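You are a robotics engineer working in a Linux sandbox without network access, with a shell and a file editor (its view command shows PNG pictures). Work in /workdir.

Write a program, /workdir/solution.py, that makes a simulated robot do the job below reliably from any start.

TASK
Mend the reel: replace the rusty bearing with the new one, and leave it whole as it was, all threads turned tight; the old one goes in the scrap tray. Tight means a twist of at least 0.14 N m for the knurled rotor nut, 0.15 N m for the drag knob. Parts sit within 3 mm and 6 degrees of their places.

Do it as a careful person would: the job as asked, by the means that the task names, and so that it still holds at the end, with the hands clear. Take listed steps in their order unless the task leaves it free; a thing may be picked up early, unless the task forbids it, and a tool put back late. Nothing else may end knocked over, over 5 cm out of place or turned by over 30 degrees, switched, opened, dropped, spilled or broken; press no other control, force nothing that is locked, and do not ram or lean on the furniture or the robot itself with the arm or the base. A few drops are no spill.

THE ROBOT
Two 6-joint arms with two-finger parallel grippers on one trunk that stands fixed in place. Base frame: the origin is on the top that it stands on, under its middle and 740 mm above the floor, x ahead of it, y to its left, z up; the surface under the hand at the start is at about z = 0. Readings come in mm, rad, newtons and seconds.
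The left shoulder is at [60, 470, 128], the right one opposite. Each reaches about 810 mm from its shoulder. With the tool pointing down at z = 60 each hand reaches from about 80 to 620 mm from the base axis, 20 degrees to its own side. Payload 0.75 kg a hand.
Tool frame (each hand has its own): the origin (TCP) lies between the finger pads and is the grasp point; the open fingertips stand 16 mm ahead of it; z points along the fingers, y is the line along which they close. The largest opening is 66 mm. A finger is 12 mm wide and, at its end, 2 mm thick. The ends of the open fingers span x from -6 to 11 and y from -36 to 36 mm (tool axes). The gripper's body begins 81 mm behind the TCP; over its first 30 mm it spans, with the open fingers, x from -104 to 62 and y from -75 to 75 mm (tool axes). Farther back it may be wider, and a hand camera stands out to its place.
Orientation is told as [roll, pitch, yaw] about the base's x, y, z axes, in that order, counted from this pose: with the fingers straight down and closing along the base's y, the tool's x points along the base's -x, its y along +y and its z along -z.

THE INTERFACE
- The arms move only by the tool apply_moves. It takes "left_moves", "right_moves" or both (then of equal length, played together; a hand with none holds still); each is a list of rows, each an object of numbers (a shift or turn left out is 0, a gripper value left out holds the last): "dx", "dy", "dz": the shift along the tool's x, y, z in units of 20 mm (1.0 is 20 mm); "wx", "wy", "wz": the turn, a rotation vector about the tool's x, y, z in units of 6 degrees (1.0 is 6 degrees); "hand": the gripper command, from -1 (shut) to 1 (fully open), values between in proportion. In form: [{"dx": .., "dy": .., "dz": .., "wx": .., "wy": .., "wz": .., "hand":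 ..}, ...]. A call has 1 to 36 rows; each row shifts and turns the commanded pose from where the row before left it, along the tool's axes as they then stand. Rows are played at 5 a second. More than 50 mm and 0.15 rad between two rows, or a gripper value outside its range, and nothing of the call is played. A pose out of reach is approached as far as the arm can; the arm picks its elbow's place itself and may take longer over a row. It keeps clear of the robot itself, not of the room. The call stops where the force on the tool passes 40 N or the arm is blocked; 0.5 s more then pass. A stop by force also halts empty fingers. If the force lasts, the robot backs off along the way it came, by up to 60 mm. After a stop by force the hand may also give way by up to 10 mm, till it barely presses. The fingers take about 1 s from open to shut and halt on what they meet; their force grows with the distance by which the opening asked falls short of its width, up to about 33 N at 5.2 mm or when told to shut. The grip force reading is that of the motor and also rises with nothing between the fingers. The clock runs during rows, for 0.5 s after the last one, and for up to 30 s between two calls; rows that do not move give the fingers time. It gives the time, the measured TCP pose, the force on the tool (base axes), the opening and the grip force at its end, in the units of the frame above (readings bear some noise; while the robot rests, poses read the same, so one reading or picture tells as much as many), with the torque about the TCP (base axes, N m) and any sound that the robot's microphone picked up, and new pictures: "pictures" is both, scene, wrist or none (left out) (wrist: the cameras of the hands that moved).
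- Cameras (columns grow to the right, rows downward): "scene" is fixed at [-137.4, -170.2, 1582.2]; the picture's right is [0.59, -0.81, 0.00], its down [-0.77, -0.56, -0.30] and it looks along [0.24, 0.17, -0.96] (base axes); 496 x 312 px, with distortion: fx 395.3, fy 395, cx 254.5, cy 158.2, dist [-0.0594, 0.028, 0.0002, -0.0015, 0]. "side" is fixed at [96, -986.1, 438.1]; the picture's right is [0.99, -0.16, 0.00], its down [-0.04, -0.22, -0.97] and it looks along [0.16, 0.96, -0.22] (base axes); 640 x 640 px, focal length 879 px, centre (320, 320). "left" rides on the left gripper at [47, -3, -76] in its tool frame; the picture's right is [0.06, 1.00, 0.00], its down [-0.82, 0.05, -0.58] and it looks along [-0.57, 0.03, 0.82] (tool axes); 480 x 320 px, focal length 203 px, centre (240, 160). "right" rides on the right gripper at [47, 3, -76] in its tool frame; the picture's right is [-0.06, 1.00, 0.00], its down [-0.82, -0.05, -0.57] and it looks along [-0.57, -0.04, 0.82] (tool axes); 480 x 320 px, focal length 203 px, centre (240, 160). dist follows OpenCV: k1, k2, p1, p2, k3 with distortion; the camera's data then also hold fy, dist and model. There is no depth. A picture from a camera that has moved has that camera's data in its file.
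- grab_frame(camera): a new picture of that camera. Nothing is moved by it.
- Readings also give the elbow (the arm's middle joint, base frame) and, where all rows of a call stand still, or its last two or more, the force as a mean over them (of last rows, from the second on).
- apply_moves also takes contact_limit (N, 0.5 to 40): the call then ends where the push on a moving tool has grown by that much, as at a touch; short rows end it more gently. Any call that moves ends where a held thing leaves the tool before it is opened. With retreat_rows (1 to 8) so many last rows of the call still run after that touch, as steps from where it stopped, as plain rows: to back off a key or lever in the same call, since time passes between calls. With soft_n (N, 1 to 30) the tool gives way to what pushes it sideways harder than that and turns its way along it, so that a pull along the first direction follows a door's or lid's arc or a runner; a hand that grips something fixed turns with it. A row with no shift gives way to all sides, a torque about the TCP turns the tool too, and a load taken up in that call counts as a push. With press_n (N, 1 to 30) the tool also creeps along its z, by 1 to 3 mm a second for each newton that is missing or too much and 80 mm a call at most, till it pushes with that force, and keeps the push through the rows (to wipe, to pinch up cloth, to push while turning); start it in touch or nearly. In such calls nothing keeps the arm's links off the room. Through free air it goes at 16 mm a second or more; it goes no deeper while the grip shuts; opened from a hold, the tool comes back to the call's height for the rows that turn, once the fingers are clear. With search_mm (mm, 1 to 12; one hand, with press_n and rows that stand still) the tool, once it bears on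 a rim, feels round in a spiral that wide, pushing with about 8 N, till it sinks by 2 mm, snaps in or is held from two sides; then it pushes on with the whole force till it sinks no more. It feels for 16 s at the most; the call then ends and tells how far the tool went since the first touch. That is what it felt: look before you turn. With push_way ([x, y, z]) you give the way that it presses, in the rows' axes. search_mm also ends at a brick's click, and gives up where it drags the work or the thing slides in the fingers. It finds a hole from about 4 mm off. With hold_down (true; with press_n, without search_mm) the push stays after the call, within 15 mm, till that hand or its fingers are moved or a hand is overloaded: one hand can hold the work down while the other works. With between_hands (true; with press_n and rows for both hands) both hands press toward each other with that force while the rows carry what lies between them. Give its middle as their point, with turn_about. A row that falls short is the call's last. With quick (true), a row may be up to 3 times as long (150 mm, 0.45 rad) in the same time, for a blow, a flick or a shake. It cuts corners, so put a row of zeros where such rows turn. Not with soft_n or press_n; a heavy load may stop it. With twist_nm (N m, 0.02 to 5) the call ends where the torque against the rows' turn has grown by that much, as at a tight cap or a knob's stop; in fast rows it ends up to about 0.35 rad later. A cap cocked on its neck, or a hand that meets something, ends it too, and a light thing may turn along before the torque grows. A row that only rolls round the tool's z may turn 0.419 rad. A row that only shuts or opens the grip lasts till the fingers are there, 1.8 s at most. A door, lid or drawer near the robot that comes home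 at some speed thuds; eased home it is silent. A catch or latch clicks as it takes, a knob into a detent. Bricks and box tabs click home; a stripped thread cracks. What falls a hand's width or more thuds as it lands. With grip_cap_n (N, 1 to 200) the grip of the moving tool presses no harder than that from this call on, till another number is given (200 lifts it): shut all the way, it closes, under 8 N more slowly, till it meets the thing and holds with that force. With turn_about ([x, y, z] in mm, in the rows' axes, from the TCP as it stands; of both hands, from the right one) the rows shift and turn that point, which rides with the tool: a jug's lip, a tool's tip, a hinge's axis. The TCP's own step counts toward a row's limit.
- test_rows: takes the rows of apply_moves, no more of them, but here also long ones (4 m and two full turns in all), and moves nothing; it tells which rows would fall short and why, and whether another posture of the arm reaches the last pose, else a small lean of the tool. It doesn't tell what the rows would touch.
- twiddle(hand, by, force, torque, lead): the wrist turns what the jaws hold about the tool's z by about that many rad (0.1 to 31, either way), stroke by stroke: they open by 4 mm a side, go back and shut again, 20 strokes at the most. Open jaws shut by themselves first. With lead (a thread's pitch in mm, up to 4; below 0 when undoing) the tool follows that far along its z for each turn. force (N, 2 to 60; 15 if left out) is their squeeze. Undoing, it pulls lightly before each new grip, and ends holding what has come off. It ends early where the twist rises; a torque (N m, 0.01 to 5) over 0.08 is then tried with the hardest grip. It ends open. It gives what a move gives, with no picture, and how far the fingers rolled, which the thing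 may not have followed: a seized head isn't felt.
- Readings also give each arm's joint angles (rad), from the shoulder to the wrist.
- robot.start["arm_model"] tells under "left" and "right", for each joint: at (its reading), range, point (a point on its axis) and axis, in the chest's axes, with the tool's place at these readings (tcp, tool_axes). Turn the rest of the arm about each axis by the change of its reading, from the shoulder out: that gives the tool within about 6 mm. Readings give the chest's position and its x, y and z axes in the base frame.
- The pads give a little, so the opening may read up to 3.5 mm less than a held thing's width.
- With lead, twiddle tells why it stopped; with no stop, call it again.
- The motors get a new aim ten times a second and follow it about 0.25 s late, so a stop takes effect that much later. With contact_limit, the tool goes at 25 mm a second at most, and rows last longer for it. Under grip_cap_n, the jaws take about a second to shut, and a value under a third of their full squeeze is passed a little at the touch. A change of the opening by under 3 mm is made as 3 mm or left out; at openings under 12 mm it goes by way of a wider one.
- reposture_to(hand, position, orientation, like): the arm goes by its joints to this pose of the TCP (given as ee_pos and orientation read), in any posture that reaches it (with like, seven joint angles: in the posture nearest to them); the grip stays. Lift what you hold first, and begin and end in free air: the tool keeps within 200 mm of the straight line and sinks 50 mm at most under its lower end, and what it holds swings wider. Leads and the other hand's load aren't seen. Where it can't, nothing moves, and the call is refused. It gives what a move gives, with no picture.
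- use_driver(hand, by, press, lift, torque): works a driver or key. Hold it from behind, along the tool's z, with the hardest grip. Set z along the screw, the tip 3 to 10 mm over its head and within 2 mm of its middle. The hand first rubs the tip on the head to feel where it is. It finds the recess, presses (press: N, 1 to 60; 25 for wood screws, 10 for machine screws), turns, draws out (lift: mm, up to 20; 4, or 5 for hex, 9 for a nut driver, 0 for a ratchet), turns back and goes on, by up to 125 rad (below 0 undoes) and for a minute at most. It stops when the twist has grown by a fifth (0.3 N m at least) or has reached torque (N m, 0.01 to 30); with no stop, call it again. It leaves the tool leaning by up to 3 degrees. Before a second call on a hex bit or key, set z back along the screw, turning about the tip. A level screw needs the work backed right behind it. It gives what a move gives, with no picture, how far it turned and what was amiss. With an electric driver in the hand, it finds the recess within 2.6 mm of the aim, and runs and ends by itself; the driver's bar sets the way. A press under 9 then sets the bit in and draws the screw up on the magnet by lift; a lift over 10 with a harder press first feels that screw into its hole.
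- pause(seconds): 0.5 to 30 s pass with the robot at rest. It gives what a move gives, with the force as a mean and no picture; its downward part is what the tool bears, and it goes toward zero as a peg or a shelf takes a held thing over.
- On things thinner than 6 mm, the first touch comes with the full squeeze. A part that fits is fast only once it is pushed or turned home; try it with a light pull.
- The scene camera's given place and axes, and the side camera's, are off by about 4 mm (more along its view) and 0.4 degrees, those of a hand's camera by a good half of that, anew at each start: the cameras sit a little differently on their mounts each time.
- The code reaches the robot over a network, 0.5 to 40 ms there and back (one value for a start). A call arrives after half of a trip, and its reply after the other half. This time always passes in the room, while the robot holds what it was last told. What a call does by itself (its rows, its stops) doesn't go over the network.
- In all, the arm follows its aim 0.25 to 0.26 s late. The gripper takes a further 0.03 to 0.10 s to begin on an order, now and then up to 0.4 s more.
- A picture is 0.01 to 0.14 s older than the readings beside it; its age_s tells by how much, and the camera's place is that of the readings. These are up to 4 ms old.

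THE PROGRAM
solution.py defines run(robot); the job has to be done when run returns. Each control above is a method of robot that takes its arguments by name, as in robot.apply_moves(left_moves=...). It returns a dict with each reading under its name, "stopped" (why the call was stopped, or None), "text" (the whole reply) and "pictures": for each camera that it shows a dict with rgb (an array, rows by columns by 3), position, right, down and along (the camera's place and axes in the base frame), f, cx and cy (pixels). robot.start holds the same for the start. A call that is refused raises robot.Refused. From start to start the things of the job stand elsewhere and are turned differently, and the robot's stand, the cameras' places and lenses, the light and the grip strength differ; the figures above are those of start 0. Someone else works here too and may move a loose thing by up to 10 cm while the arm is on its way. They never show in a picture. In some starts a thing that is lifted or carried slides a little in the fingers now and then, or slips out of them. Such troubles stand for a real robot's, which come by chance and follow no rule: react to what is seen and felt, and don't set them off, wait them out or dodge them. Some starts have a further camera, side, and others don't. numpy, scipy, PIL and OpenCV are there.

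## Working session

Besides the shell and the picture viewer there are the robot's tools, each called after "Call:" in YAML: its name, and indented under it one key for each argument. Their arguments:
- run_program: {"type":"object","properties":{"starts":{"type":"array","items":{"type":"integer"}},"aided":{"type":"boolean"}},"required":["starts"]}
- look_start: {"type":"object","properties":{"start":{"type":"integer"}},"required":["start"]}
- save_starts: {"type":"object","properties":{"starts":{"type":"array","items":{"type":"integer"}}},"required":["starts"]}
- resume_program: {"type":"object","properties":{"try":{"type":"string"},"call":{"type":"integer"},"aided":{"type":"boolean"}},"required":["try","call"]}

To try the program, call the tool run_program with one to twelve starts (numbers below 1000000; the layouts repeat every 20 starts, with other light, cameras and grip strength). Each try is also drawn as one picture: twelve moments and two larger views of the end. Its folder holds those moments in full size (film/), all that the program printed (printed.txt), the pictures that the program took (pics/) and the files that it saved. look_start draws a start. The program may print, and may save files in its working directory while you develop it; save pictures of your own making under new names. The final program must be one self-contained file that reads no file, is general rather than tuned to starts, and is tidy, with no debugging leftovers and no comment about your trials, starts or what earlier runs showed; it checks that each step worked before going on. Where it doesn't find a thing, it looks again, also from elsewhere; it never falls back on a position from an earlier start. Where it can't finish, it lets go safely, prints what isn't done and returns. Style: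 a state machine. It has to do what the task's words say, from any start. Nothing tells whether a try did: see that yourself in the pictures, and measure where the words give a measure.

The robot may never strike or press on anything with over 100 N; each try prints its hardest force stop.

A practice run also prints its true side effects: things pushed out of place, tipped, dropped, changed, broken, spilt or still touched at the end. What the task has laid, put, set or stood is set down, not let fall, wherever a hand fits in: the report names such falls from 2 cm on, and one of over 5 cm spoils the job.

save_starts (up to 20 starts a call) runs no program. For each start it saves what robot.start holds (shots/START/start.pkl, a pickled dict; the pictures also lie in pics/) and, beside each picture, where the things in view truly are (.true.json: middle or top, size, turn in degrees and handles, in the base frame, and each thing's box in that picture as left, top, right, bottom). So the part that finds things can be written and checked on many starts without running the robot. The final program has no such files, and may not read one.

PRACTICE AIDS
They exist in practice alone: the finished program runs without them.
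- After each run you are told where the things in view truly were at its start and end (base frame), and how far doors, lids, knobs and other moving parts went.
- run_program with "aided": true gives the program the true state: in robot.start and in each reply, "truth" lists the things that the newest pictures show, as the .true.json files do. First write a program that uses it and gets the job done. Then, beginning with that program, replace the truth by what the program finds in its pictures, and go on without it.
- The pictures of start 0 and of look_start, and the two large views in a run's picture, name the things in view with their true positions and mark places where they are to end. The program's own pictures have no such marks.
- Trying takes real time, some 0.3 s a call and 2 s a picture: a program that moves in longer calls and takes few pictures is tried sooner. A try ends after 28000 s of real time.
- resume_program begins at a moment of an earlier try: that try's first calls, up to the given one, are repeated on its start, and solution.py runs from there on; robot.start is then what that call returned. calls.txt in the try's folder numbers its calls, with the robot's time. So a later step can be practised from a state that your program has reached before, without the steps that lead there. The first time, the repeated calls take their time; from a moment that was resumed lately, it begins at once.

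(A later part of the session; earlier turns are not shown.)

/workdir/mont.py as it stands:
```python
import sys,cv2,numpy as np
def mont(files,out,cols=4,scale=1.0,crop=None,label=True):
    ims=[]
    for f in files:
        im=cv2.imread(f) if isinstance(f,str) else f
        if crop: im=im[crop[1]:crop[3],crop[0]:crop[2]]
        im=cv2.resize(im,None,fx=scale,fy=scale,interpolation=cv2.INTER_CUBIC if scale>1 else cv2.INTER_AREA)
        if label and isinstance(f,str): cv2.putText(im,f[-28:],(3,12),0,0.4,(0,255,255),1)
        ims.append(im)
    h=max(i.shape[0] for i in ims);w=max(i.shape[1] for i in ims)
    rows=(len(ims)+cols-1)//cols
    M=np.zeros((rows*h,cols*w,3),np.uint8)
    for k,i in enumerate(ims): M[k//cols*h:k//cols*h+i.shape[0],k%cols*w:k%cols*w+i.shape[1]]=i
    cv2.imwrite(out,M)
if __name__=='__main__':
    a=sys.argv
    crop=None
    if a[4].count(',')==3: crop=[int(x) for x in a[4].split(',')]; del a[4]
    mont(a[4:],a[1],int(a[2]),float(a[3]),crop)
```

View /workdir/runs/024_start41/film.png

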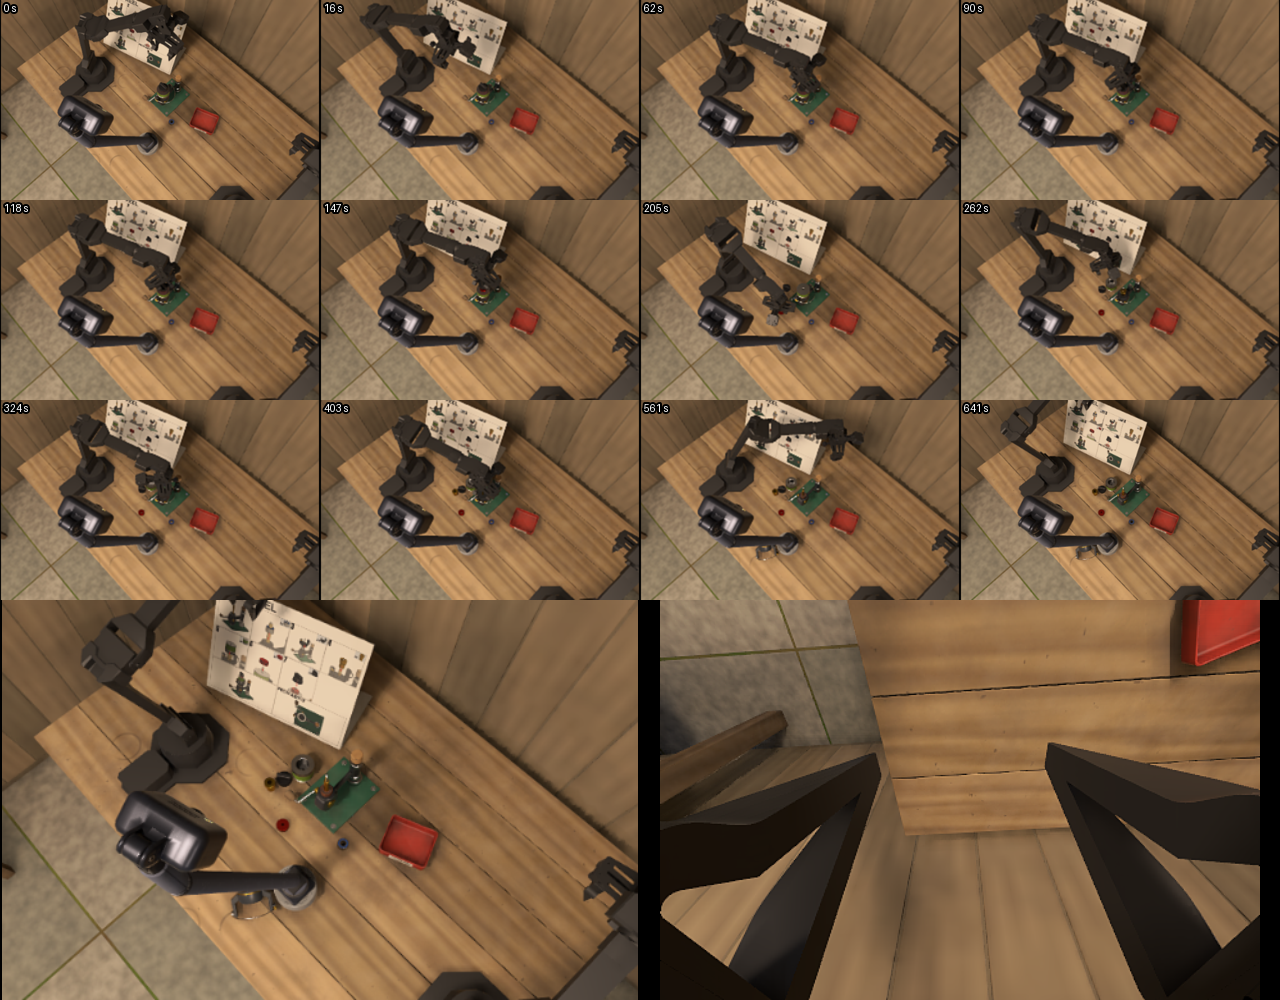

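```bash
cd /workdir; cat src/60_bench.py; cat src/55_spot.py
```

```text
# ---------------------------------------------------------------- what stands where, and how to keep clear of it

def hand_points(width):
    """Points on a hand's surface, in the tool frame."""
    fingers = [(x, side * (width / 2 + y), 16 - h) for side in (-1, 1) for h in (0, 8, 18, 30, 45, 60, 78)
               for x in np.linspace(-1.5 - 0.365 * h, min(8.2 + 0.2 * h, 18), 3) for y in (0, 2.5 + min(0.44 * h, 27))]
    boxes = (((-34, 16), (-75, 75), 78), ((16, 62), (-13, 13), 62), ((-104, -34), (-25, 25), 88))
    return np.vstack([fingers] + [grid(x, y, 13, -h) for x, y, h in boxes] + [border(x, y, 20, -h - 35) for x, y, h in boxes])


def clearance(arm, stations, points, solids, stretch=0.0):
    """The arm's least distance from the solids at each station; far below zero where it does not reach."""
    limbs, reached = arm.limbs(stations, stretch)
    position, axes = station_poses(stations)
    gaps = np.where(reached, 100.0, -1000.0)
    for solid in solids:
        gaps = np.minimum(gaps, solid.distance(limbs).min(1) - 32)
        near = reached & (solid.distance(position) < 200)
        surface = points @ axes[near].transpose(0, 2, 1) + position[near, None]
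        gaps[near] = np.minimum(gaps[near], solid.distance(surface).min(1))
    return gaps


def along(stations, step):
    """Evenly spaced stations on the straight lines from the first given one through the others."""
    legs = [np.linspace(a, b, int(max(norm((b - a)[:3]) / step, abs(b - a)[3:].max() * 275 / step)) + 2)[1:]
            for a, b in zip(stations, stations[1:])]
    return np.vstack(legs)


def ways(arm, start, goal):
    """Ways from one station to another: the plain ones from low to high, and then detours drawn by lot."""
    shoulder, random = arm.linkage.shoulder[:2], np.random.default_rng(0)
    if norm((goal - start)[:2]) < 20 or min(start[2], goal[2]) > 100:
        yield [goal]
    for scatter, z, radius in itertools.product((0, 1, 1, 1, 2, 2, 2), (100, 130, 170, 210, 240, 270, 300, 330),
                                                (None, 330, 230)):
        up, over = (arm.within_reach(at_height(end, max(z, end[2])) + scatter * random.normal(0, (25, 25, 0, 0.4, 0)))
                    for end in (start, goal))
        across = np.linspace(up, over, 7 if radius else 2)
        if radius:
            radii = np.interp(range(7), (0, 3, 6), (norm(up[:2] - shoulder), radius, norm(over[:2] - shoulder)))
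            across[:, :2] = shoulder + (radii * toward(np.linspace(arm.bearing(up), arm.bearing(over), 7))).T
        yield [*across, goal]


def route(arm, goal, points, solids, margin):
    """The first way to the goal that keeps the margin, or as much of it as its two ends keep."""
    start = arm.station
    ends = np.clip(clearance(arm, np.array([start, goal]), points, solids, 11) - 1, -5, margin)
    best, most = None, -np.inf
    for way in ways(arm, start, goal):
        way = np.vstack([arm.within_reach(along([start] + way, 30))[:-1], goal])
        stations = along([start, *way], 11)
        wanted = np.minimum(*(np.minimum(end + 0.25 * norm(stations[:, :3] - at[:3]), margin)
                              for end, at in zip(ends, (start, goal))))
        gaps = clearance(arm, stations, points, solids, 11)
        spare = (gaps - wanted)[norm(stations[:, :3] - start[:3]) > 8].min(initial=0)
        if spare > most + 0.5 or spare >= 0:
            best, most = way, spare
        if spare >= 0:
            break
    if most < 4 - margin:
        raise Trouble(f"the {arm.side} arm has no clear way")
    return best


class Bench:
    """Where the things of the job are known to be."""

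    OPEN = 16       # the fingers open this much wider than a part
    HOVER = 65      # they come down to it from this height over its grip

    def __init__(self):
        self.stack, self.new = reel_parts()
        self.old = self.stack[0]
        self.whole = [self.new] + self.stack[1:]
        self.parts = self.stack + [self.new]
        self.reel = self.tray = self.leaflet = None
        self.shunned = []   # points where nothing could be set down

    def home(self, part, over=0.0):
        return self.reel @ upright(0, 0, part.seat + over)

    def tray_floor(self):
        return self.tray @ upright(0, 0, TRAY_FLOOR)

    def place_reel(self, pose):
        self.reel = pose
        for part in self.stack:
            part.pose = self.home(part)

    def put(self, part, place, pose=None):
        """Notes where a part has got to."""
        self.stack = [other for other in self.stack if other is not part] + [part] * (place == "shaft")
        part.place, part.pose, part.home = place, pose or part.pose, False
        part.by_faces &= place == "hand"

    def next_part(self):
        """The part that is to go onto the shaft now, if any is."""
        return self.whole[len(self.stack)] if self.old.place == "tray" and self.stack != self.whole else None

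    def undone(self):
        return (["the rusty bearing is not in the tray"] * (self.old.place != "tray")
                + [f"the {part.name} is not at its place" + " and tight" * (part.thread > 0)
                   for part in self.whole if not part.home])

    def solids(self, without=None):
        solids = [Solid(upright(0, 0), (-40, 0), (0, 0), 50, 900)]
        solids += [Solid(upright(60, y), radius=105, top=30) for y in (-470, 470)]
        for pose, shape in ((self.reel, stand_solids), (self.tray, tray_solids), (self.leaflet, leaflet_solids)):
            solids += shape(pose) if pose else []
        for part in self.parts:
            if part.pose and part is not without and part.place not in ("hand", "lost"):
                solids.append(part.solid(part.pose))
        return solids

    def in_tray(self, point):
        return bool(self.tray) and (abs(self.tray.local(point)[:2]) < (57, 47)).all()

    def ground(self, point):
        """The point of the table, the plate or the tray's floor that lies under this one."""
        on_plate = stand_solids(self.reel)[0].distance(point * [1, 1, 0]) < 0
        return vec(*point[:2], PLATE_TOP if on_plate else TRAY_FLOOR if self.in_tray(point) else 0)

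    def mask(self, view):
        """Blinds a view to the tall things and to the parts whose places are known."""
        for solid in self.solids():
            if solid.top > 10 and not self.in_tray(solid.pose.p) or solid.radius > 10:
                view.cover(solid.corners())

    def mask_shaft(self, view, bottom):
        """Blinds a view to the sleeve and the shaft from this height up."""
        for radius, top in ((6, SLEEVE_TOP), (3, SHAFT_TOP)):
            if bottom < top:
                view.cover(self.reel.apply(np.vstack([ring(radius, z, 12).points for z in (bottom, top)])))

    def reel_outline(self, eye):
        """The stand, and the spool's rim while that is on the shaft."""
        outline = stand_outline(eye)
        cylinders = [(0, 0, 28.5, 30, 95), (100, 0, 13.5, 0, 146)]
        for part in self.parts:
            if part.pose and part.place != "lost":
                cylinders += part.cylinders(self.reel.local(part.pose.p))
            if part.name == "spool" and part in self.stack:
                outline = outline + ring(28.9, 171.3, 60)
        return outline[~hidden(eye, outline.points, cylinders)]

    def vantages(self, arm, point, heights):
        """Clear stations from which the hand's camera has the point in sight, and the camera's place at each."""
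        yaws = arm.bearing(point) + np.arange(-150, 151, 50) * DEG
        stations = arm.within_reach(np.array([(*point[:2] - back * z * toward(yaw), z, yaw, 0)
                                              for z, back, yaw in itertools.product(heights, (0, 0.5), yaws)]))
        position, axes = station_poses(stations)
        eyes, solids = position + axes @ arm.calibration.mount.p, self.solids()
        x, y, z = np.einsum("nij,ni->jn", axes, point - eyes)
        rays = np.linspace(eyes, point, 40)[:-2]
        good = ((-x > 0.08 * z) & (-x < 1.5 * z) & (abs(y) < 0.2 * z)
                & (clearance(arm, stations, hand_points(66), solids) > 14)
                & np.all([solid.distance(rays) > 0 for solid in solids], (0, 1)))
        return stations[good], eyes[good]

    def grasps(self, arm, part, pose, lean=0.0, yaws=None):
        """Stations at which the fingers would stand round the part, and the clearance of the way down to each."""
        if yaws is None:
            yaws = heading(pose) + (np.arange(0, 360, 180 if part.keyed or tipped(pose) else 15) + 90 * part.by_faces) * DEG
        way = arm.bearing(pose.p)
        stations = np.array([grasp_station(part, pose, way + wrap(yaw - way), lean) for yaw in yaws])
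        column = np.vstack([raised(stations, by) for by in (0, 20, 40, self.HOVER)])
        gaps = clearance(arm, column, hand_points(opening(part)), self.solids(without=part))
        return stations, gaps.reshape(4, -1).min(0)

    def best_grasp(self, arm, part, pose, yaw, lean=0.0):
        """The roomiest grasp, turned as little from yaw as may be."""
        stations, gaps = self.grasps(arm, part, pose, lean)
        return stations[np.argmax(np.minimum(gaps, 14) - 1.5 * abs(stations[:, 3] - yaw))]

    def free_spot(self, part, takers, cost, margins):
        """The cheapest place on the table with room for the part and for each (arm, lean, yaws) that handles it."""
        spots = grid((-10, 450), (-400, 600), 16)
        avoided = [Solid(upright(*point[:2]), radius=10, top=1) for point in self.shunned]
        avoided += [Solid(self.tray, (-55, 55), (-45, 45), top=1)]
        if part is not self.new and self.new.place == "table":
            avoided.append(Solid(self.new.pose, radius=70, top=1))
        room = np.min([solid.distance(spots) for solid in self.solids(without=part) + avoided], 0)
        room -= part.solid(upright(0, 0)).radius
        for arm, lean, _ in takers:
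            out = norm((spots - arm.linkage.shoulder)[:, :2])
            room[(out < 180) | (out > 580 + 200 * abs(lean))] = -1
        order = np.argsort(cost(spots))
        for margin in margins:
            for spot in spots[order][room[order] > margin]:
                pose = Pose(spot, self.reel.R)
                if all(self.grasps(arm, part, pose, *how)[1].max() > min(margin, 16) for arm, *how in takers):
                    return pose
        raise Trouble(f"there is no room on the table for the {part.name}")


def opening(part):
    return min(part.span + Bench.OPEN, 66)


def grasp_station(part, pose, yaw, lean=0.0):
    """Threaded parts are taken on the wrist's axis, the others nearer the middle of the fingertips."""
    pad = vec(3 if lean or tipped(pose) else 0 if part.thread else 1.2, 0, 11)
    point = part.middle(pose) if part.by_faces else pose.apply(UP * (part.grip - pad[2]))
    return np.r_[point - tool_pose(np.zeros(3), yaw, lean).apply(pad), yaw, lean]


# ---------------------------------------------------------------- finding things from afar by their colours

COLOURS = ("other", "dark", "wood", "white", "grey", "blue", "red", "green")
WORK_AREA = ((-60, 640), (-560, 680))


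def grid(x, y, step, z=0.0):
    """Points that fill a rectangle, edges included, at most a step apart."""
    xs, ys = (np.linspace(low, high, int(np.ceil((high - low) / step)) + 1) for low, high in (x, y))
    return np.array([(a, b, z) for a in xs for b in ys])


def border(x, y, step, z=0.0):
    points = grid(x, y, step, z)
    return points[np.isin(points[:, 0], x) | np.isin(points[:, 1], y)]


def colour_labels(view):
    """Each pixel's place in COLOURS, with the light judged from the table's wood."""
    image = cv2.GaussianBlur(view.rgb, (0, 0), 0.6) + 1
    pixels = view.project(grid((60, 450), (-400, 400), 15))
    table = image[tuple(np.int32(pixels[view.sees(pixels)]).T[::-1])]
    table = table[table[:, 0] > 1.4 * table[:, 2]]
    if len(table) > 20:
        image *= vec(145, 108, 74) / np.median(table, 0)
    red, green, blue = np.moveaxis(image, -1, 0)
    tests = (red < 85, (red > 1.12 * green) & (green > 1.22 * blue), (blue > 120) & (blue > 0.7 * red),
             (blue > 0.75 * red) & (red < 125), (blue > 1.05 * red) & (blue > 45),
             red > 2.1 * green, (green > 1.2 * red) & (green > 1.1 * blue))
    labels = np.zeros(red.shape, int)
    for label, test in enumerate(tests, 1):
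        labels[test] = label
    return labels * (view.blind == 0)


@dataclass
class Pattern:
    """How a thing looks from afar: groups of its points, each with what the colours there count."""
    colour: str
    groups: list
    enough: float
    turn: float = np.pi     # how far it may be turned either way

    def score(self, view, labels, places):
        turns = Rotation.from_euler("z", places[:, 2:]).as_matrix().transpose(0, 2, 1)
        total = 0
        for points, counts in self.groups:
            seen = view.read(labels, view.project(points @ turns + (places * [1, 1, 0])[:, None]))
            total = total + np.array([counts.get(colour, 0) for colour in COLOURS])[seen].mean(1)
        return total

    def spot(self, view):
        """The upright pose on the table that suits the picture best, or None."""
        labels, random = colour_labels(view), np.random.default_rng(0)
        points = self.groups[0][0]
        pixels = np.r_[np.argwhere(labels == COLOURS.index(self.colour))[:, ::-1], [(0, 0)]]
        seeds = view.on_level(pixels, points[:, 2].mean())
        low, high = np.transpose(WORK_AREA)
        seeds = seeds[((seeds[:, :2] > low) & (seeds[:, :2] < high)).all(1)]
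        if not len(seeds):
            return None
        places = np.c_[random.choice(seeds, 4000)[:, :2], random.uniform(-self.turn, self.turn, 4000)]
        size = np.ptp(points[:, 1])
        for scatter in (0.2, 0.12, 0.07, 0.04, 0.02, 0.01):
            best = places[np.argsort(-self.score(view, labels, places))[:50]]
            noise = random.standard_normal((1000, 3)) * vec(size, size, 2) * scatter
            places = np.r_[best, np.tile(best, (20, 1)) + noise]
        scores = self.score(view, labels, places)
        x, y, yaw = places[scores.argmax()]
        return upright(x, y, 0, yaw) if scores.max() > self.enough else None


def leaflet_face(points):
    """Points on the leaflet's sloping face, from their distances up it and across it."""
    up, across, _ = points.T
    return np.c_[LEAFLET_FRONT + up * np.cos(LEAFLET_SLOPE), across, up * np.sin(LEAFLET_SLOPE)]


def leaflet_solids(leaflet):
    return [Solid(leaflet, (LEAFLET_FRONT, 97), (-210, 210), 4, 268, (1 / np.tan(LEAFLET_SLOPE), 0.15))]


LEAFLET_FRONT, LEAFLET_SLOPE = -96.0, 62 * DEG
PATTERNS = {
    "reel": Pattern("green", [(grid((-33, 123), (-58, 58), 12, 6), {"green": 1, "wood": -0.5}),
                              (border((-45, 136), (-70, 70), 10, 4), {"green": -1}),
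                              (grid((-15, 15), (-15, 15), 10, 195), {"dark": 0.2, "grey": 0.2, "blue": 0.2, "green": -0.2}),
                              (grid((93, 107), (-7, 7), 7, CORK[2]), {"wood": 0.2, "green": -0.2})], 0.5),
    "tray": Pattern("red", [(grid((-55, 55), (-45, 45), 10, 24), {"red": 1}),
                            (border((-67, 67), (-57, 57), 10, 24), {"red": -0.7})], 0.6),
    "new bearing": Pattern("grey", [(ring(9, 16, 16).points, {"blue": 1, "grey": 0.7}),
                                    (ring(24, 4, 24).points, {"wood": 1, "green": 0.8, "red": 0.8, "grey": -1})], 1.3),
    "leaflet": Pattern("white", [(leaflet_face(grid((8, 289), (-202, 202), 25)), {"white": 1, "wood": -1}),
                                 (leaflet_face(border((-10, 307), (-220, 220), 16)), {"white": -0.5})], 0.25, 60 * DEG)}


# ---------------------------------------------------------------- searching the table for a part

class Chart:
    """A search for a lost part: how likely it still is at each place of the table, and what has been tried."""

    CELL = 2.5

    def __init__(self, part, solids):
        self.part = part
        (x0, x1), (y0, y1) = WORK_AREA
        self.points = np.moveaxis(np.mgrid[x0:x1:self.CELL, y0:y1:self.CELL, 10:11], 0, -1)[:, :, 0]
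        self.hope = np.exp(-norm((self.points - part.pose.p)[..., :2]) / 120) + 0.01
        for solid in solids:
            self.hope[solid.distance(self.points) < 0] = 0
        self.eyes = []      # where the camera has been
        self.suspects = []  # points that are worth a closer look
        self.rounds = 0

    def near(self, point, radius):
        return norm((self.points - point)[..., :2]) < radius

    def worth(self, points):
        """The weight of a sign at these points: less far from where the part was last, or where it was not found."""
        blanks = sum(norm((points - blank)[..., :2]) < 0.6 * self.part.width for blank in self.part.blanks)
        return 0.5 ** blanks * np.interp(norm((points - self.part.pose.p)[..., :2]), (120, 500), (1, 0.7))

    def next_point(self):
        """The place to look at next."""
        hope = cv2.GaussianBlur(self.hope, (0, 0), 30 / self.CELL) * np.sqrt(self.hope)
        point = self.points[np.unravel_index(hope.argmax(), hope.shape)]
        self.hope[self.near(point, 40)] *= 0.3
        return point

    def spots(self, view, count=6):
        """The places that differ most from what is round them; the rest of the view counts as searched."""
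        pixels, size = view.project(self.points), self.part.width
        seen = view.sees(pixels) & (norm(self.points - view.pose.p) < 480)
        self.hope[seen] *= 0.1
        if not seen.any():
            return
        image = np.uint8(cv2.remap(view.rgb, np.float32(pixels), None, cv2.INTER_LINEAR))
        image[~seen] = np.median(image[seen], 0)
        usual = cv2.medianBlur(image, 2 * int(1.2 * size / self.CELL) + 1)
        odd = np.minimum(norm(np.log((image + 10.0) / (usual + 10.0))), 0.8) * seen
        odd = cv2.GaussianBlur(odd, (0, 0), size / self.CELL / 4) * self.worth(self.points)
        for _ in range(count):
            if odd.max() > 0.11:
                point = self.points[np.unravel_index(odd.argmax(), odd.shape)]
                odd[self.near(point, size)] = 0
                yield point
```

```bash
cd /workdir; cat src/50_things.py; cat dev.py mo.py
```

```text
# ---------------------------------------------------------------- the things of the job

@dataclass
class Solid:
    """A rounded box that stands on the table; its two x faces may slope inward."""
    pose: Pose
    x: tuple = (0, 0)
    y: tuple = (0, 0)
    radius: float = 0.0
    top: float = 0.0
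    slopes: tuple = (0, 0)

    def distance(self, points):
        x, y, z = np.moveaxis(self.pose.local(points), -1, 0)
        level = np.clip(z, 0, self.top)
        dx = np.maximum(self.x[0] + self.slopes[0] * level - x, x - self.x[1] + self.slopes[1] * level)
        dy = np.maximum(self.y[0] - y, y - self.y[1])
        flat = np.hypot(np.maximum(dx, 0), np.maximum(dy, 0)) + np.minimum(np.maximum(dx, dy), 0) - self.radius
        over = z - self.top
        return np.hypot(np.maximum(flat, 0), np.maximum(over, 0)) + np.minimum(np.maximum(flat, over), 0)

    def corners(self):
        rim = ring(self.radius, 0, 12).points
        return self.pose.apply(np.vstack([rim + corner for corner in itertools.product(self.x, self.y, (0, self.top))]))


@dataclass(eq=False)
class Part:
    """A round part that rides on the reel's shaft. Its heights count from its foot."""
    name: str
    seat: float             # the height of its foot when it is home
    height: float
    width: float            # where the fingers take it
    grip: float             # the TCP's height then
    rings: tuple            # radius and height of each round edge
    body: tuple             # radius, bottom and top of each cylinder that it is made of
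    tilts: tuple            # at which it may come to rest, in degrees; none over 90 if both its ends are alike
    thread: float = 0.0     # the length of its thread
    clarity: float = 0.85   # the share of its outline that shows in a picture, as a rule
    blue: tuple = (0, 99)   # the limits of blue over red where it is bluest
    pose: Pose = None
    place: str = "shaft"    # or "hand", "table", "tray", "lost"
    home: bool = True       # on its seat, and tight if it has a thread
    handled: int = 0        # how often it has been gone for
    blanks: tuple = ()      # points at which it has been looked for in vain
    by_faces: bool = False  # whether it lies on its side and is taken by its two ends
    keyed = False           # whether its turn about the shaft matters

    @property
    def over(self):
        """How far it stands over its seat."""
        return round(self.pose.p[2] - self.seat, 3)

    @property
    def span(self):
        """Its size between the fingers."""
        return self.height if self.by_faces else self.width

    def top(self, pose):
        """The height of what the fingers have to pass."""
        return pose.apply(self.corners())[:, 2].max()

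    def fits(self, width):
        """Whether fingers that have shut to this width can be holding it."""
        return self.span - 7 < width < self.span + 2

    def shows(self, found, share):
        """Whether a fit has found this share of what shows of it as a rule."""
        return found.support > share * self.clarity and found.count > 22

    def evidence(self, view, found):
        """How strongly a fit's edges and colours speak for it: about 12 from close by, 3 for a mere likeness."""
        on, around = view.colours(found.pose.apply(Part.corners(self)))
        if min(len(on), len(around)) < 20 or not self.blue[0] < np.percentile(on[:, 2] / on[:, 0], 80) < self.blue[1]:
            return 0.0
        ratios = np.log(on[:, None] / around)
        contrast = np.median(np.percentile(norm(ratios - ratios.mean(2, keepdims=True) / 2), 5, axis=1))
        in_view = view.sees(view.project(found.pose.apply(self.outline(found.pose.local(view.pose.p)).points))).mean()
        return (found.count * max(found.support / self.clarity - 0.55, 0) * np.clip(2.5 * in_view - 0.75, 0, 1)
                * np.clip(1.4 * contrast - 0.07, 0.2 * self.keyed, 0.35))

    def middle(self, pose):
        return pose.apply(UP * self.height / 2)

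    def outline(self, eye):
        """Its round edges and its flanks; an edge within a face is lost where the eye only grazes that."""
        edges = [ring(radius, z, 48 if radius > 10 else 16) for radius, z in self.rings
                 if abs(eye[2] - z) > 0.3 * norm(eye) or not any(r > radius and abs(h - z) < 1 for r, h in self.rings)]
        away = norm(eye[:2])
        for radius, bottom, top in self.body:
            if radius > 10 and away > 0.6 * abs(eye[2] - top) + radius:
                for side in (-1, 1):
                    foot = rot(side * np.arccos(radius / away) * UP) @ vec(*eye[:2], 0) * radius / away
                    edges.append(edge(foot + UP * (bottom + 1), foot + UP * (top - 1), int((top - bottom) / 1.6)))
        outline = sum(edges[1:], edges[0])
        return outline[~hidden(eye, outline.points, self.cylinders())]

    def cylinders(self, foot=(0, 0, 0)):
        return [(foot[0], foot[1], radius - 0.3, foot[2] + bottom + 0.3, foot[2] + top - 0.3)
                for radius, bottom, top in self.body]

    def corners(self):
        return np.vstack([ring(radius, z, 12).points for radius, *ends in self.body for z in ends])

    def solid(self, pose):
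        middle, corners = self.middle(pose), pose.apply(self.corners())
        return Solid(upright(*middle[:2]), radius=norm((corners - middle)[:, :2]).max(), top=self.top(pose))

    def resting(self, axes, point):
        """Its pose with these axes when it rests on the ground at this point."""
        foot = point - axes[:, 2] * self.height / 2
        return Pose(vec(*foot[:2], point[2] - (self.corners() @ axes[2]).min()), axes)

    def holds(self):
        """The ways to take it, as its pose and whether by its faces; on its side, either of two like ends may be its top."""
        if abs(self.pose.R[2, 2]) > 0.2:
            return [(self.pose, False)]
        swapped = Pose(self.pose.apply(UP * self.height), rot(np.pi * UP) @ self.pose.R)
        return [(self.pose, False), (self.pose, True)] + [(swapped, False)] * (max(self.tilts) == 90)

    def doubt(self, pose, shift, turn=4 * DEG):
        """The covariance of a resting pose whose place and turn are known so well."""
        if tipped(pose):
            return spread(shift, shift, 2, 4 * DEG, 4 * DEG, turn)
        return spread(shift, shift, 1, 0.5 * DEG, 0.5 * DEG, self.keyed * turn + 1e-3)

    def fit_resting(self, view, point, shift):
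        """The best fit among all the ways in which it may rest near this point of the ground."""
        fits = []
        for tilt in self.tilts:
            for turn in range(-90, 90, 30) if self.keyed else range(0, 360, 30 if tilt % 180 else 360):
                guess = self.resting(rot(UP * (heading(self.pose) + turn * DEG)) @ rot([0, tilt * DEG, 0]), point)
                cov = self.doubt(guess, shift, 12 * DEG)
                fits.append(fit(view, self.outline, guess, cov, 300 if tilt % 180 else 900, 2))
                fits[-1].merit -= 4 * (0 < tilt < 90)
        return max(fits, key=lambda found: found.merit)


class Rotor(Part):
    """A cup with two arms along its x and the bail between them, toward its -y."""

    keyed = True

    def outline(self, eye):
        outline = super().outline(eye)
        for x, y in itertools.product((-1, 1), (-8.3, 8.3)):
            outline = outline + edge((x * 35, y, 58), (x * 42, y, 58), 4)
            if x * eye[0] < 20:
                outline = outline + edge((x * 34, y, 26), (x * 34, y, 56), 10)
        return outline

    def top(self, pose):
        return pose.p[2] + self.rings[0][1]

    def corners(self):
        return self.solid(upright(0, 0)).corners()

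    def solid(self, pose):
        return Solid(upright(*pose.p[:2], 0, heading(pose)), (0, 0), (-10, 0), 48, pose.p[2] + self.height)


def tipped(pose):
    """Whether a part's axis is far from plumb."""
    return norm(pose.R[:2, 2]) > 0.12


def heading(pose):
    """The way that a thing points, seen from above: that of its x, or of its axis if it is tipped."""
    x, y, _ = pose.R[:, 2 if tipped(pose) else 0]
    return np.arctan2(y, x)


def squared(held):
    """A part's pose in the tool frame once the fingers have shut on it and centred it between them."""
    axis = held.R[:, 2]
    return Pose(held.p * [1, 0, 1], rot(np.cross(axis, axis * [1, 0, 1])) @ held.R)


def reel_parts():
    """The parts on the shaft from the bottom up, and the new bearing."""
    races = tuple(itertools.product((6.25, 8.36, 11.9), (0, 16)))
    bearing = (95, 16, 27.5, 23.5, ((13.9, 0.2), (13.7, 15.6), *races), ((13.9, 0, 16),), (0, 25, 90))
    stack = [
        Part("rusty bearing", *bearing, blue=(0, 0.97)),
        Rotor("rotor", 90, 60, 56, 28, ((23.5, 29.5), (6.17, 29.5), (27.6, 24.3)), ((25, 20, 29), (27, 10, 24)),
              (0,), clarity=0.7),
        Part("rotor nut", 119, 36, 27, 39, ((10.85, 0.4), (6.16, 0), (13.1, 20.4), (13.1, 36), (6.16, 35.9)),
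             ((11, 0, 20), (13.4, 20, 36)), (0, 90, 180), thread=6),
        Part("spool", 126, 46, 57.5, 44, ((28.65, 0.6), (15, 0), (28.85, 45.5), (3.43, 46)), ((28.8, 0, 45),),
             (0, 90, 180)),
        Part("drag pack", 172, 12, 31.5, 19.5, ((15.75, 0.8), (3.45, 0), (15.45, 12), (3.45, 12)), ((15.8, 0, 12),),
             (0, 25, 90)),
        Part("drag knob", 184, 28, 39, 18, ((19.55, 0.6), (3.45, 0), (18.4, 12.8)), ((19.3, 0, 13), (5, 13, 28)),
             (0, 25, 90, 128, 180), thread=6, clarity=0.73)]
    return stack, Part("new bearing", *bearing, blue=(0.73, 99), place="table", home=False)


PLATE_X, PLATE_Y, PLATE_TOP = (-39.1, 129.6), (-64.3, 64.3), 6.7
CORK = vec(99.8, 0, 148)
SLEEVE_TOP, SHAFT_TOP = 158.0, 194.0
TRAY_FLOOR = 4.0
PITCH = 1.0


def rectangle(x, y):
    return [(x[0], y[0]), (x[1], y[0]), (x[1], y[1]), (x[0], y[1])]


def stand_outline(eye):
    """The green plate with its screws and the rod's cork end, about the foot of the reel's axis."""
    outline = ring(13.8, CORK[2], 32, CORK[:2])
    corners = rectangle(PLATE_X, PLATE_Y)
    facing = (eye[1] < PLATE_Y[0], eye[0] > PLATE_X[1], eye[1] > PLATE_Y[1], eye[0] < PLATE_X[0])
    for a, b, near in zip(corners, corners[1:] + corners[:1], facing):
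        z = 2.2 if near else PLATE_TOP
        outline = outline + edge((*a, z), (*b, z), 30, "green")
    for screw in rectangle((-26.6, 117.1), (-51.9, 51.9)):
        outline = outline + ring(6.95, 7.9, 10, screw)
    return outline


def stand_solids(reel):
    """Plate, gear housing, sleeve, shaft, rod and crank."""
    return [Solid(reel, PLATE_X, PLATE_Y, 0, 10), Solid(reel, radius=30, top=95),
            Solid(reel, radius=6, top=SLEEVE_TOP), Solid(reel, radius=3, top=SHAFT_TOP),
            Solid(reel, (0, 100), (0, 0), 8, 80), Solid(reel, (100, 100), (0, 0), 16, CORK[2]),
            Solid(reel, (-60, 0), (35, 55), 6, 60), Solid(reel, (-62, -62), (60, 80), 14, 60)]


def tray_outline(eye):
    corners = rectangle((-60, 60), (-50, 50))
    facing = (eye[1] < -50, eye[0] > 60, eye[1] > 50, eye[0] < -60)
    edges = []
    for a, b, near in zip(corners, corners[1:] + corners[:1], facing):
        z = 1 if near else 29
        edges.append(edge((*a, z), (*b, z), 24, "red")[3:-3])
    return sum(edges[1:], edges[0])


def tray_solids(tray):
    return [Solid(tray, (a[0], b[0]), (a[1], b[1]), 3, 30)
            for a, b in itertools.combinations(sorted(rectangle((-58, 58), (-48, 48))), 2) if a[0] == b[0] or a[1] == b[1]]
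import glob,pickle,sys,time
for f in sorted(glob.glob('/workdir/src/*.py')): exec(compile(open(f).read(),f,'exec'))
from mont import mont
np.set_printoptions(precision=2,suppress=True,linewidth=200)
def load(r): return pickle.load(open(f'/workdir/runs/{r}/log.pkl','rb'))
def rpy2R(o): return Rotation.from_euler('xyz',o).as_matrix()@TOOL_DOWN
def frames(run,h='left'):
    out=[]
    for i,(n,k,r,c) in enumerate(load(run)):
        if 'left_ee_pos' in r: last=r
        if h in r['pictures']: out.append((i,View(r['pictures'][h]),Pose(np.array(last[h+'_ee_pos'],float),rpy2R(last[h+'_orientation'])),last,r))
    return out
def draw(v,sets,scale=2,crop=None,text=''):
    im=cv2.resize(np.uint8(v.rgb[...,::-1]),None,fx=scale,fy=scale,interpolation=cv2.INTER_CUBIC)
    for P,col in zip(sets,((0,255,255),(255,0,255),(255,255,0),(0,255,0))):
        for u in P:
            if abs(u).max()<2000: cv2.circle(im,tuple(int(x) for x in np.round(((u+.5)*scale-.5)*16)),14,col,-1,cv2.LINE_AA,4)
    if crop: im=im[crop[1]*scale:crop[3]*scale,crop[0]*scale:crop[2]*scale].copy()
    cv2.putText(im,text,(4,16),0,.5,(0,255,255),1); return im
def shown(v,shape,pose):
    u=v.project(pose.apply(shape(pose.local(v.pose.p)).points)); return u[v.sees(u)]
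def gn(f,z,width,n=2,eps=1e-4):
    """f(z)->(pixel residuals, prior residuals)"""
    for _ in range(n):
        r,p=f(z); r0=np.r_[r,p]; Jm=np.stack([(np.concatenate(f(z+eps*e))-r0)/eps for e in np.eye(len(z))],1); d=np.zeros(len(z))
        for k in range(6):
            w=np.r_[1/(1+((r0+Jm@d)[:len(r)]/width)**2),np.ones(len(p))]
            H=Jm.T*w@Jm; d=-np.linalg.solve(H,Jm.T@(w*r0))
        z=z+d
    return z,f(z)[0],H
def calls(run):
    out=[]
    with open(f'/workdir/runs/{run}/log.pk','rb') as f:
        while True:
            try: out.append(pickle.load(f))
            except Exception: return out
def decoded(r):
    r=dict(r); r['pictures']={c:dict(p,rgb=cv2.imdecode(p['rgb'],1)) for c,p in r['pictures'].items()}; return r
import types as _types
_mod=_types.ModuleType('sol'); sys.modules['sol']=_mod
for _n,_c in list(globals().items()):
    if isinstance(_c,type): setattr(_mod,_n,_c)
def ck(run,n=None):
    fs=sorted(glob.glob(f'/workdir/runs/{run}/ck/*.pk'),key=lambda f:int(f.split('/')[-1].split('_')[0]))
    if n is not None: fs=[f for f in fs if int(f.split('/')[-1].split('_')[0])<=n]
    return pickle.load(open(fs[-1],'rb'))[1]
TN={'reel rotor':'rotor','loaded spool':'spool','knurled rotor nut':'rotor nut'}
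def truth(r,job):
    """true foot poses of parts, in the base frame"""
    out={}
    for t in r.get('truth',[]):
        n=TN.get(t['name'],t['name']); P=[p for p in job.bench.parts if p.name==n]
        if not P: continue
        c=np.array(t['centre'])-[0,0,P[0].height/2]; a=np.radians(t['yaw'])
        if n=='rotor': c=c-16*vec(np.cos(a),np.sin(a),0)
        out[n]=(upright(*c,a+np.pi/2),t['tilt'])
    return out
def views(run,job=None):
    job=job or ck(run)
    for n,name,k,r in calls(run):
        if name!='apply_moves': continue
        for a in job.arms:
            if a.side in r['pictures']:
                r=decoded(r); a.readings=r; v=View(r['pictures'][a.side]); v.pose=a.calibration.camera(a.read); blind_fingers(v,a.tool,a.width)
                yield n,a,v,r
import sys,cv2,numpy as np,glob
run=sys.argv[1]; fs=[f'runs/{run}/o/{int(n):04d}.jpg' for n in sys.argv[2:]]
ims=[cv2.resize(cv2.imread(f),(640,427),interpolation=cv2.INTER_AREA) for f in fs]
k=3 if len(ims)>4 else 2
while len(ims)%k: ims.append(0*ims[0])
cv2.imwrite('v/a.jpg',np.vstack([np.hstack(ims[i:i+k]) for i in range(0,len(ims),k)]))
```

```bash
cd /workdir; python - <<'E'
import cv2,numpy as np
ims=[]
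for s in (42,45,47,48,56,40):
    im=cv2.imread(f'runs/024_start{s}/film.png'); ims.append(im[600:1000,0:640])
cv2.imwrite('v/a.jpg',np.vstack([np.hstack(ims[i:i+2]) for i in (0,2,4)]))
E
ls runs/024_start45/o | tr '\n' ' '
```

```text
0006.jpg 0010.jpg 0012.jpg 0015.jpg 0017.jpg 0019.jpg 0021.jpg 0024.jpg 0077.jpg 0079.jpg 0091.jpg 0094.jpg 0107.jpg 0109.jpg 0121.jpg 0124.jpg 0145.jpg 0147.jpg 0159.jpg 0162.jpg 0222.jpg 0224.jpg 0236.jpg 0239.jpg 0265.jpg 0267.jpg 0279.jpg 0282.jpg 0305.jpg 0307.jpg 0318.jpg 0322.jpg 0324.jpg 0326.jpg 0331.jpg 0333.jpg 0342.jpg 0344.jpg 0346.jpg 0358.jpg 0362.jpg 0363.jpg 0366.jpg 0369.jpg 0371.jpg 0382.jpg 0384.jpg 0431.jpg 0434.jpg 0436.jpg 0446.jpg 0451.jpg 0455.jpg 0459.jpg 0462.jpg 0465.jpg 0469.jpg 0473.jpg 0476.jpg 0479.jpg 0482.jpg 0485.jpg 0488.jpg 0491.jpg 0494.jpg 0498.jpg 0502.jpg 0505.jpg 0509.jpg 0512.jpg 0516.jpg 
```

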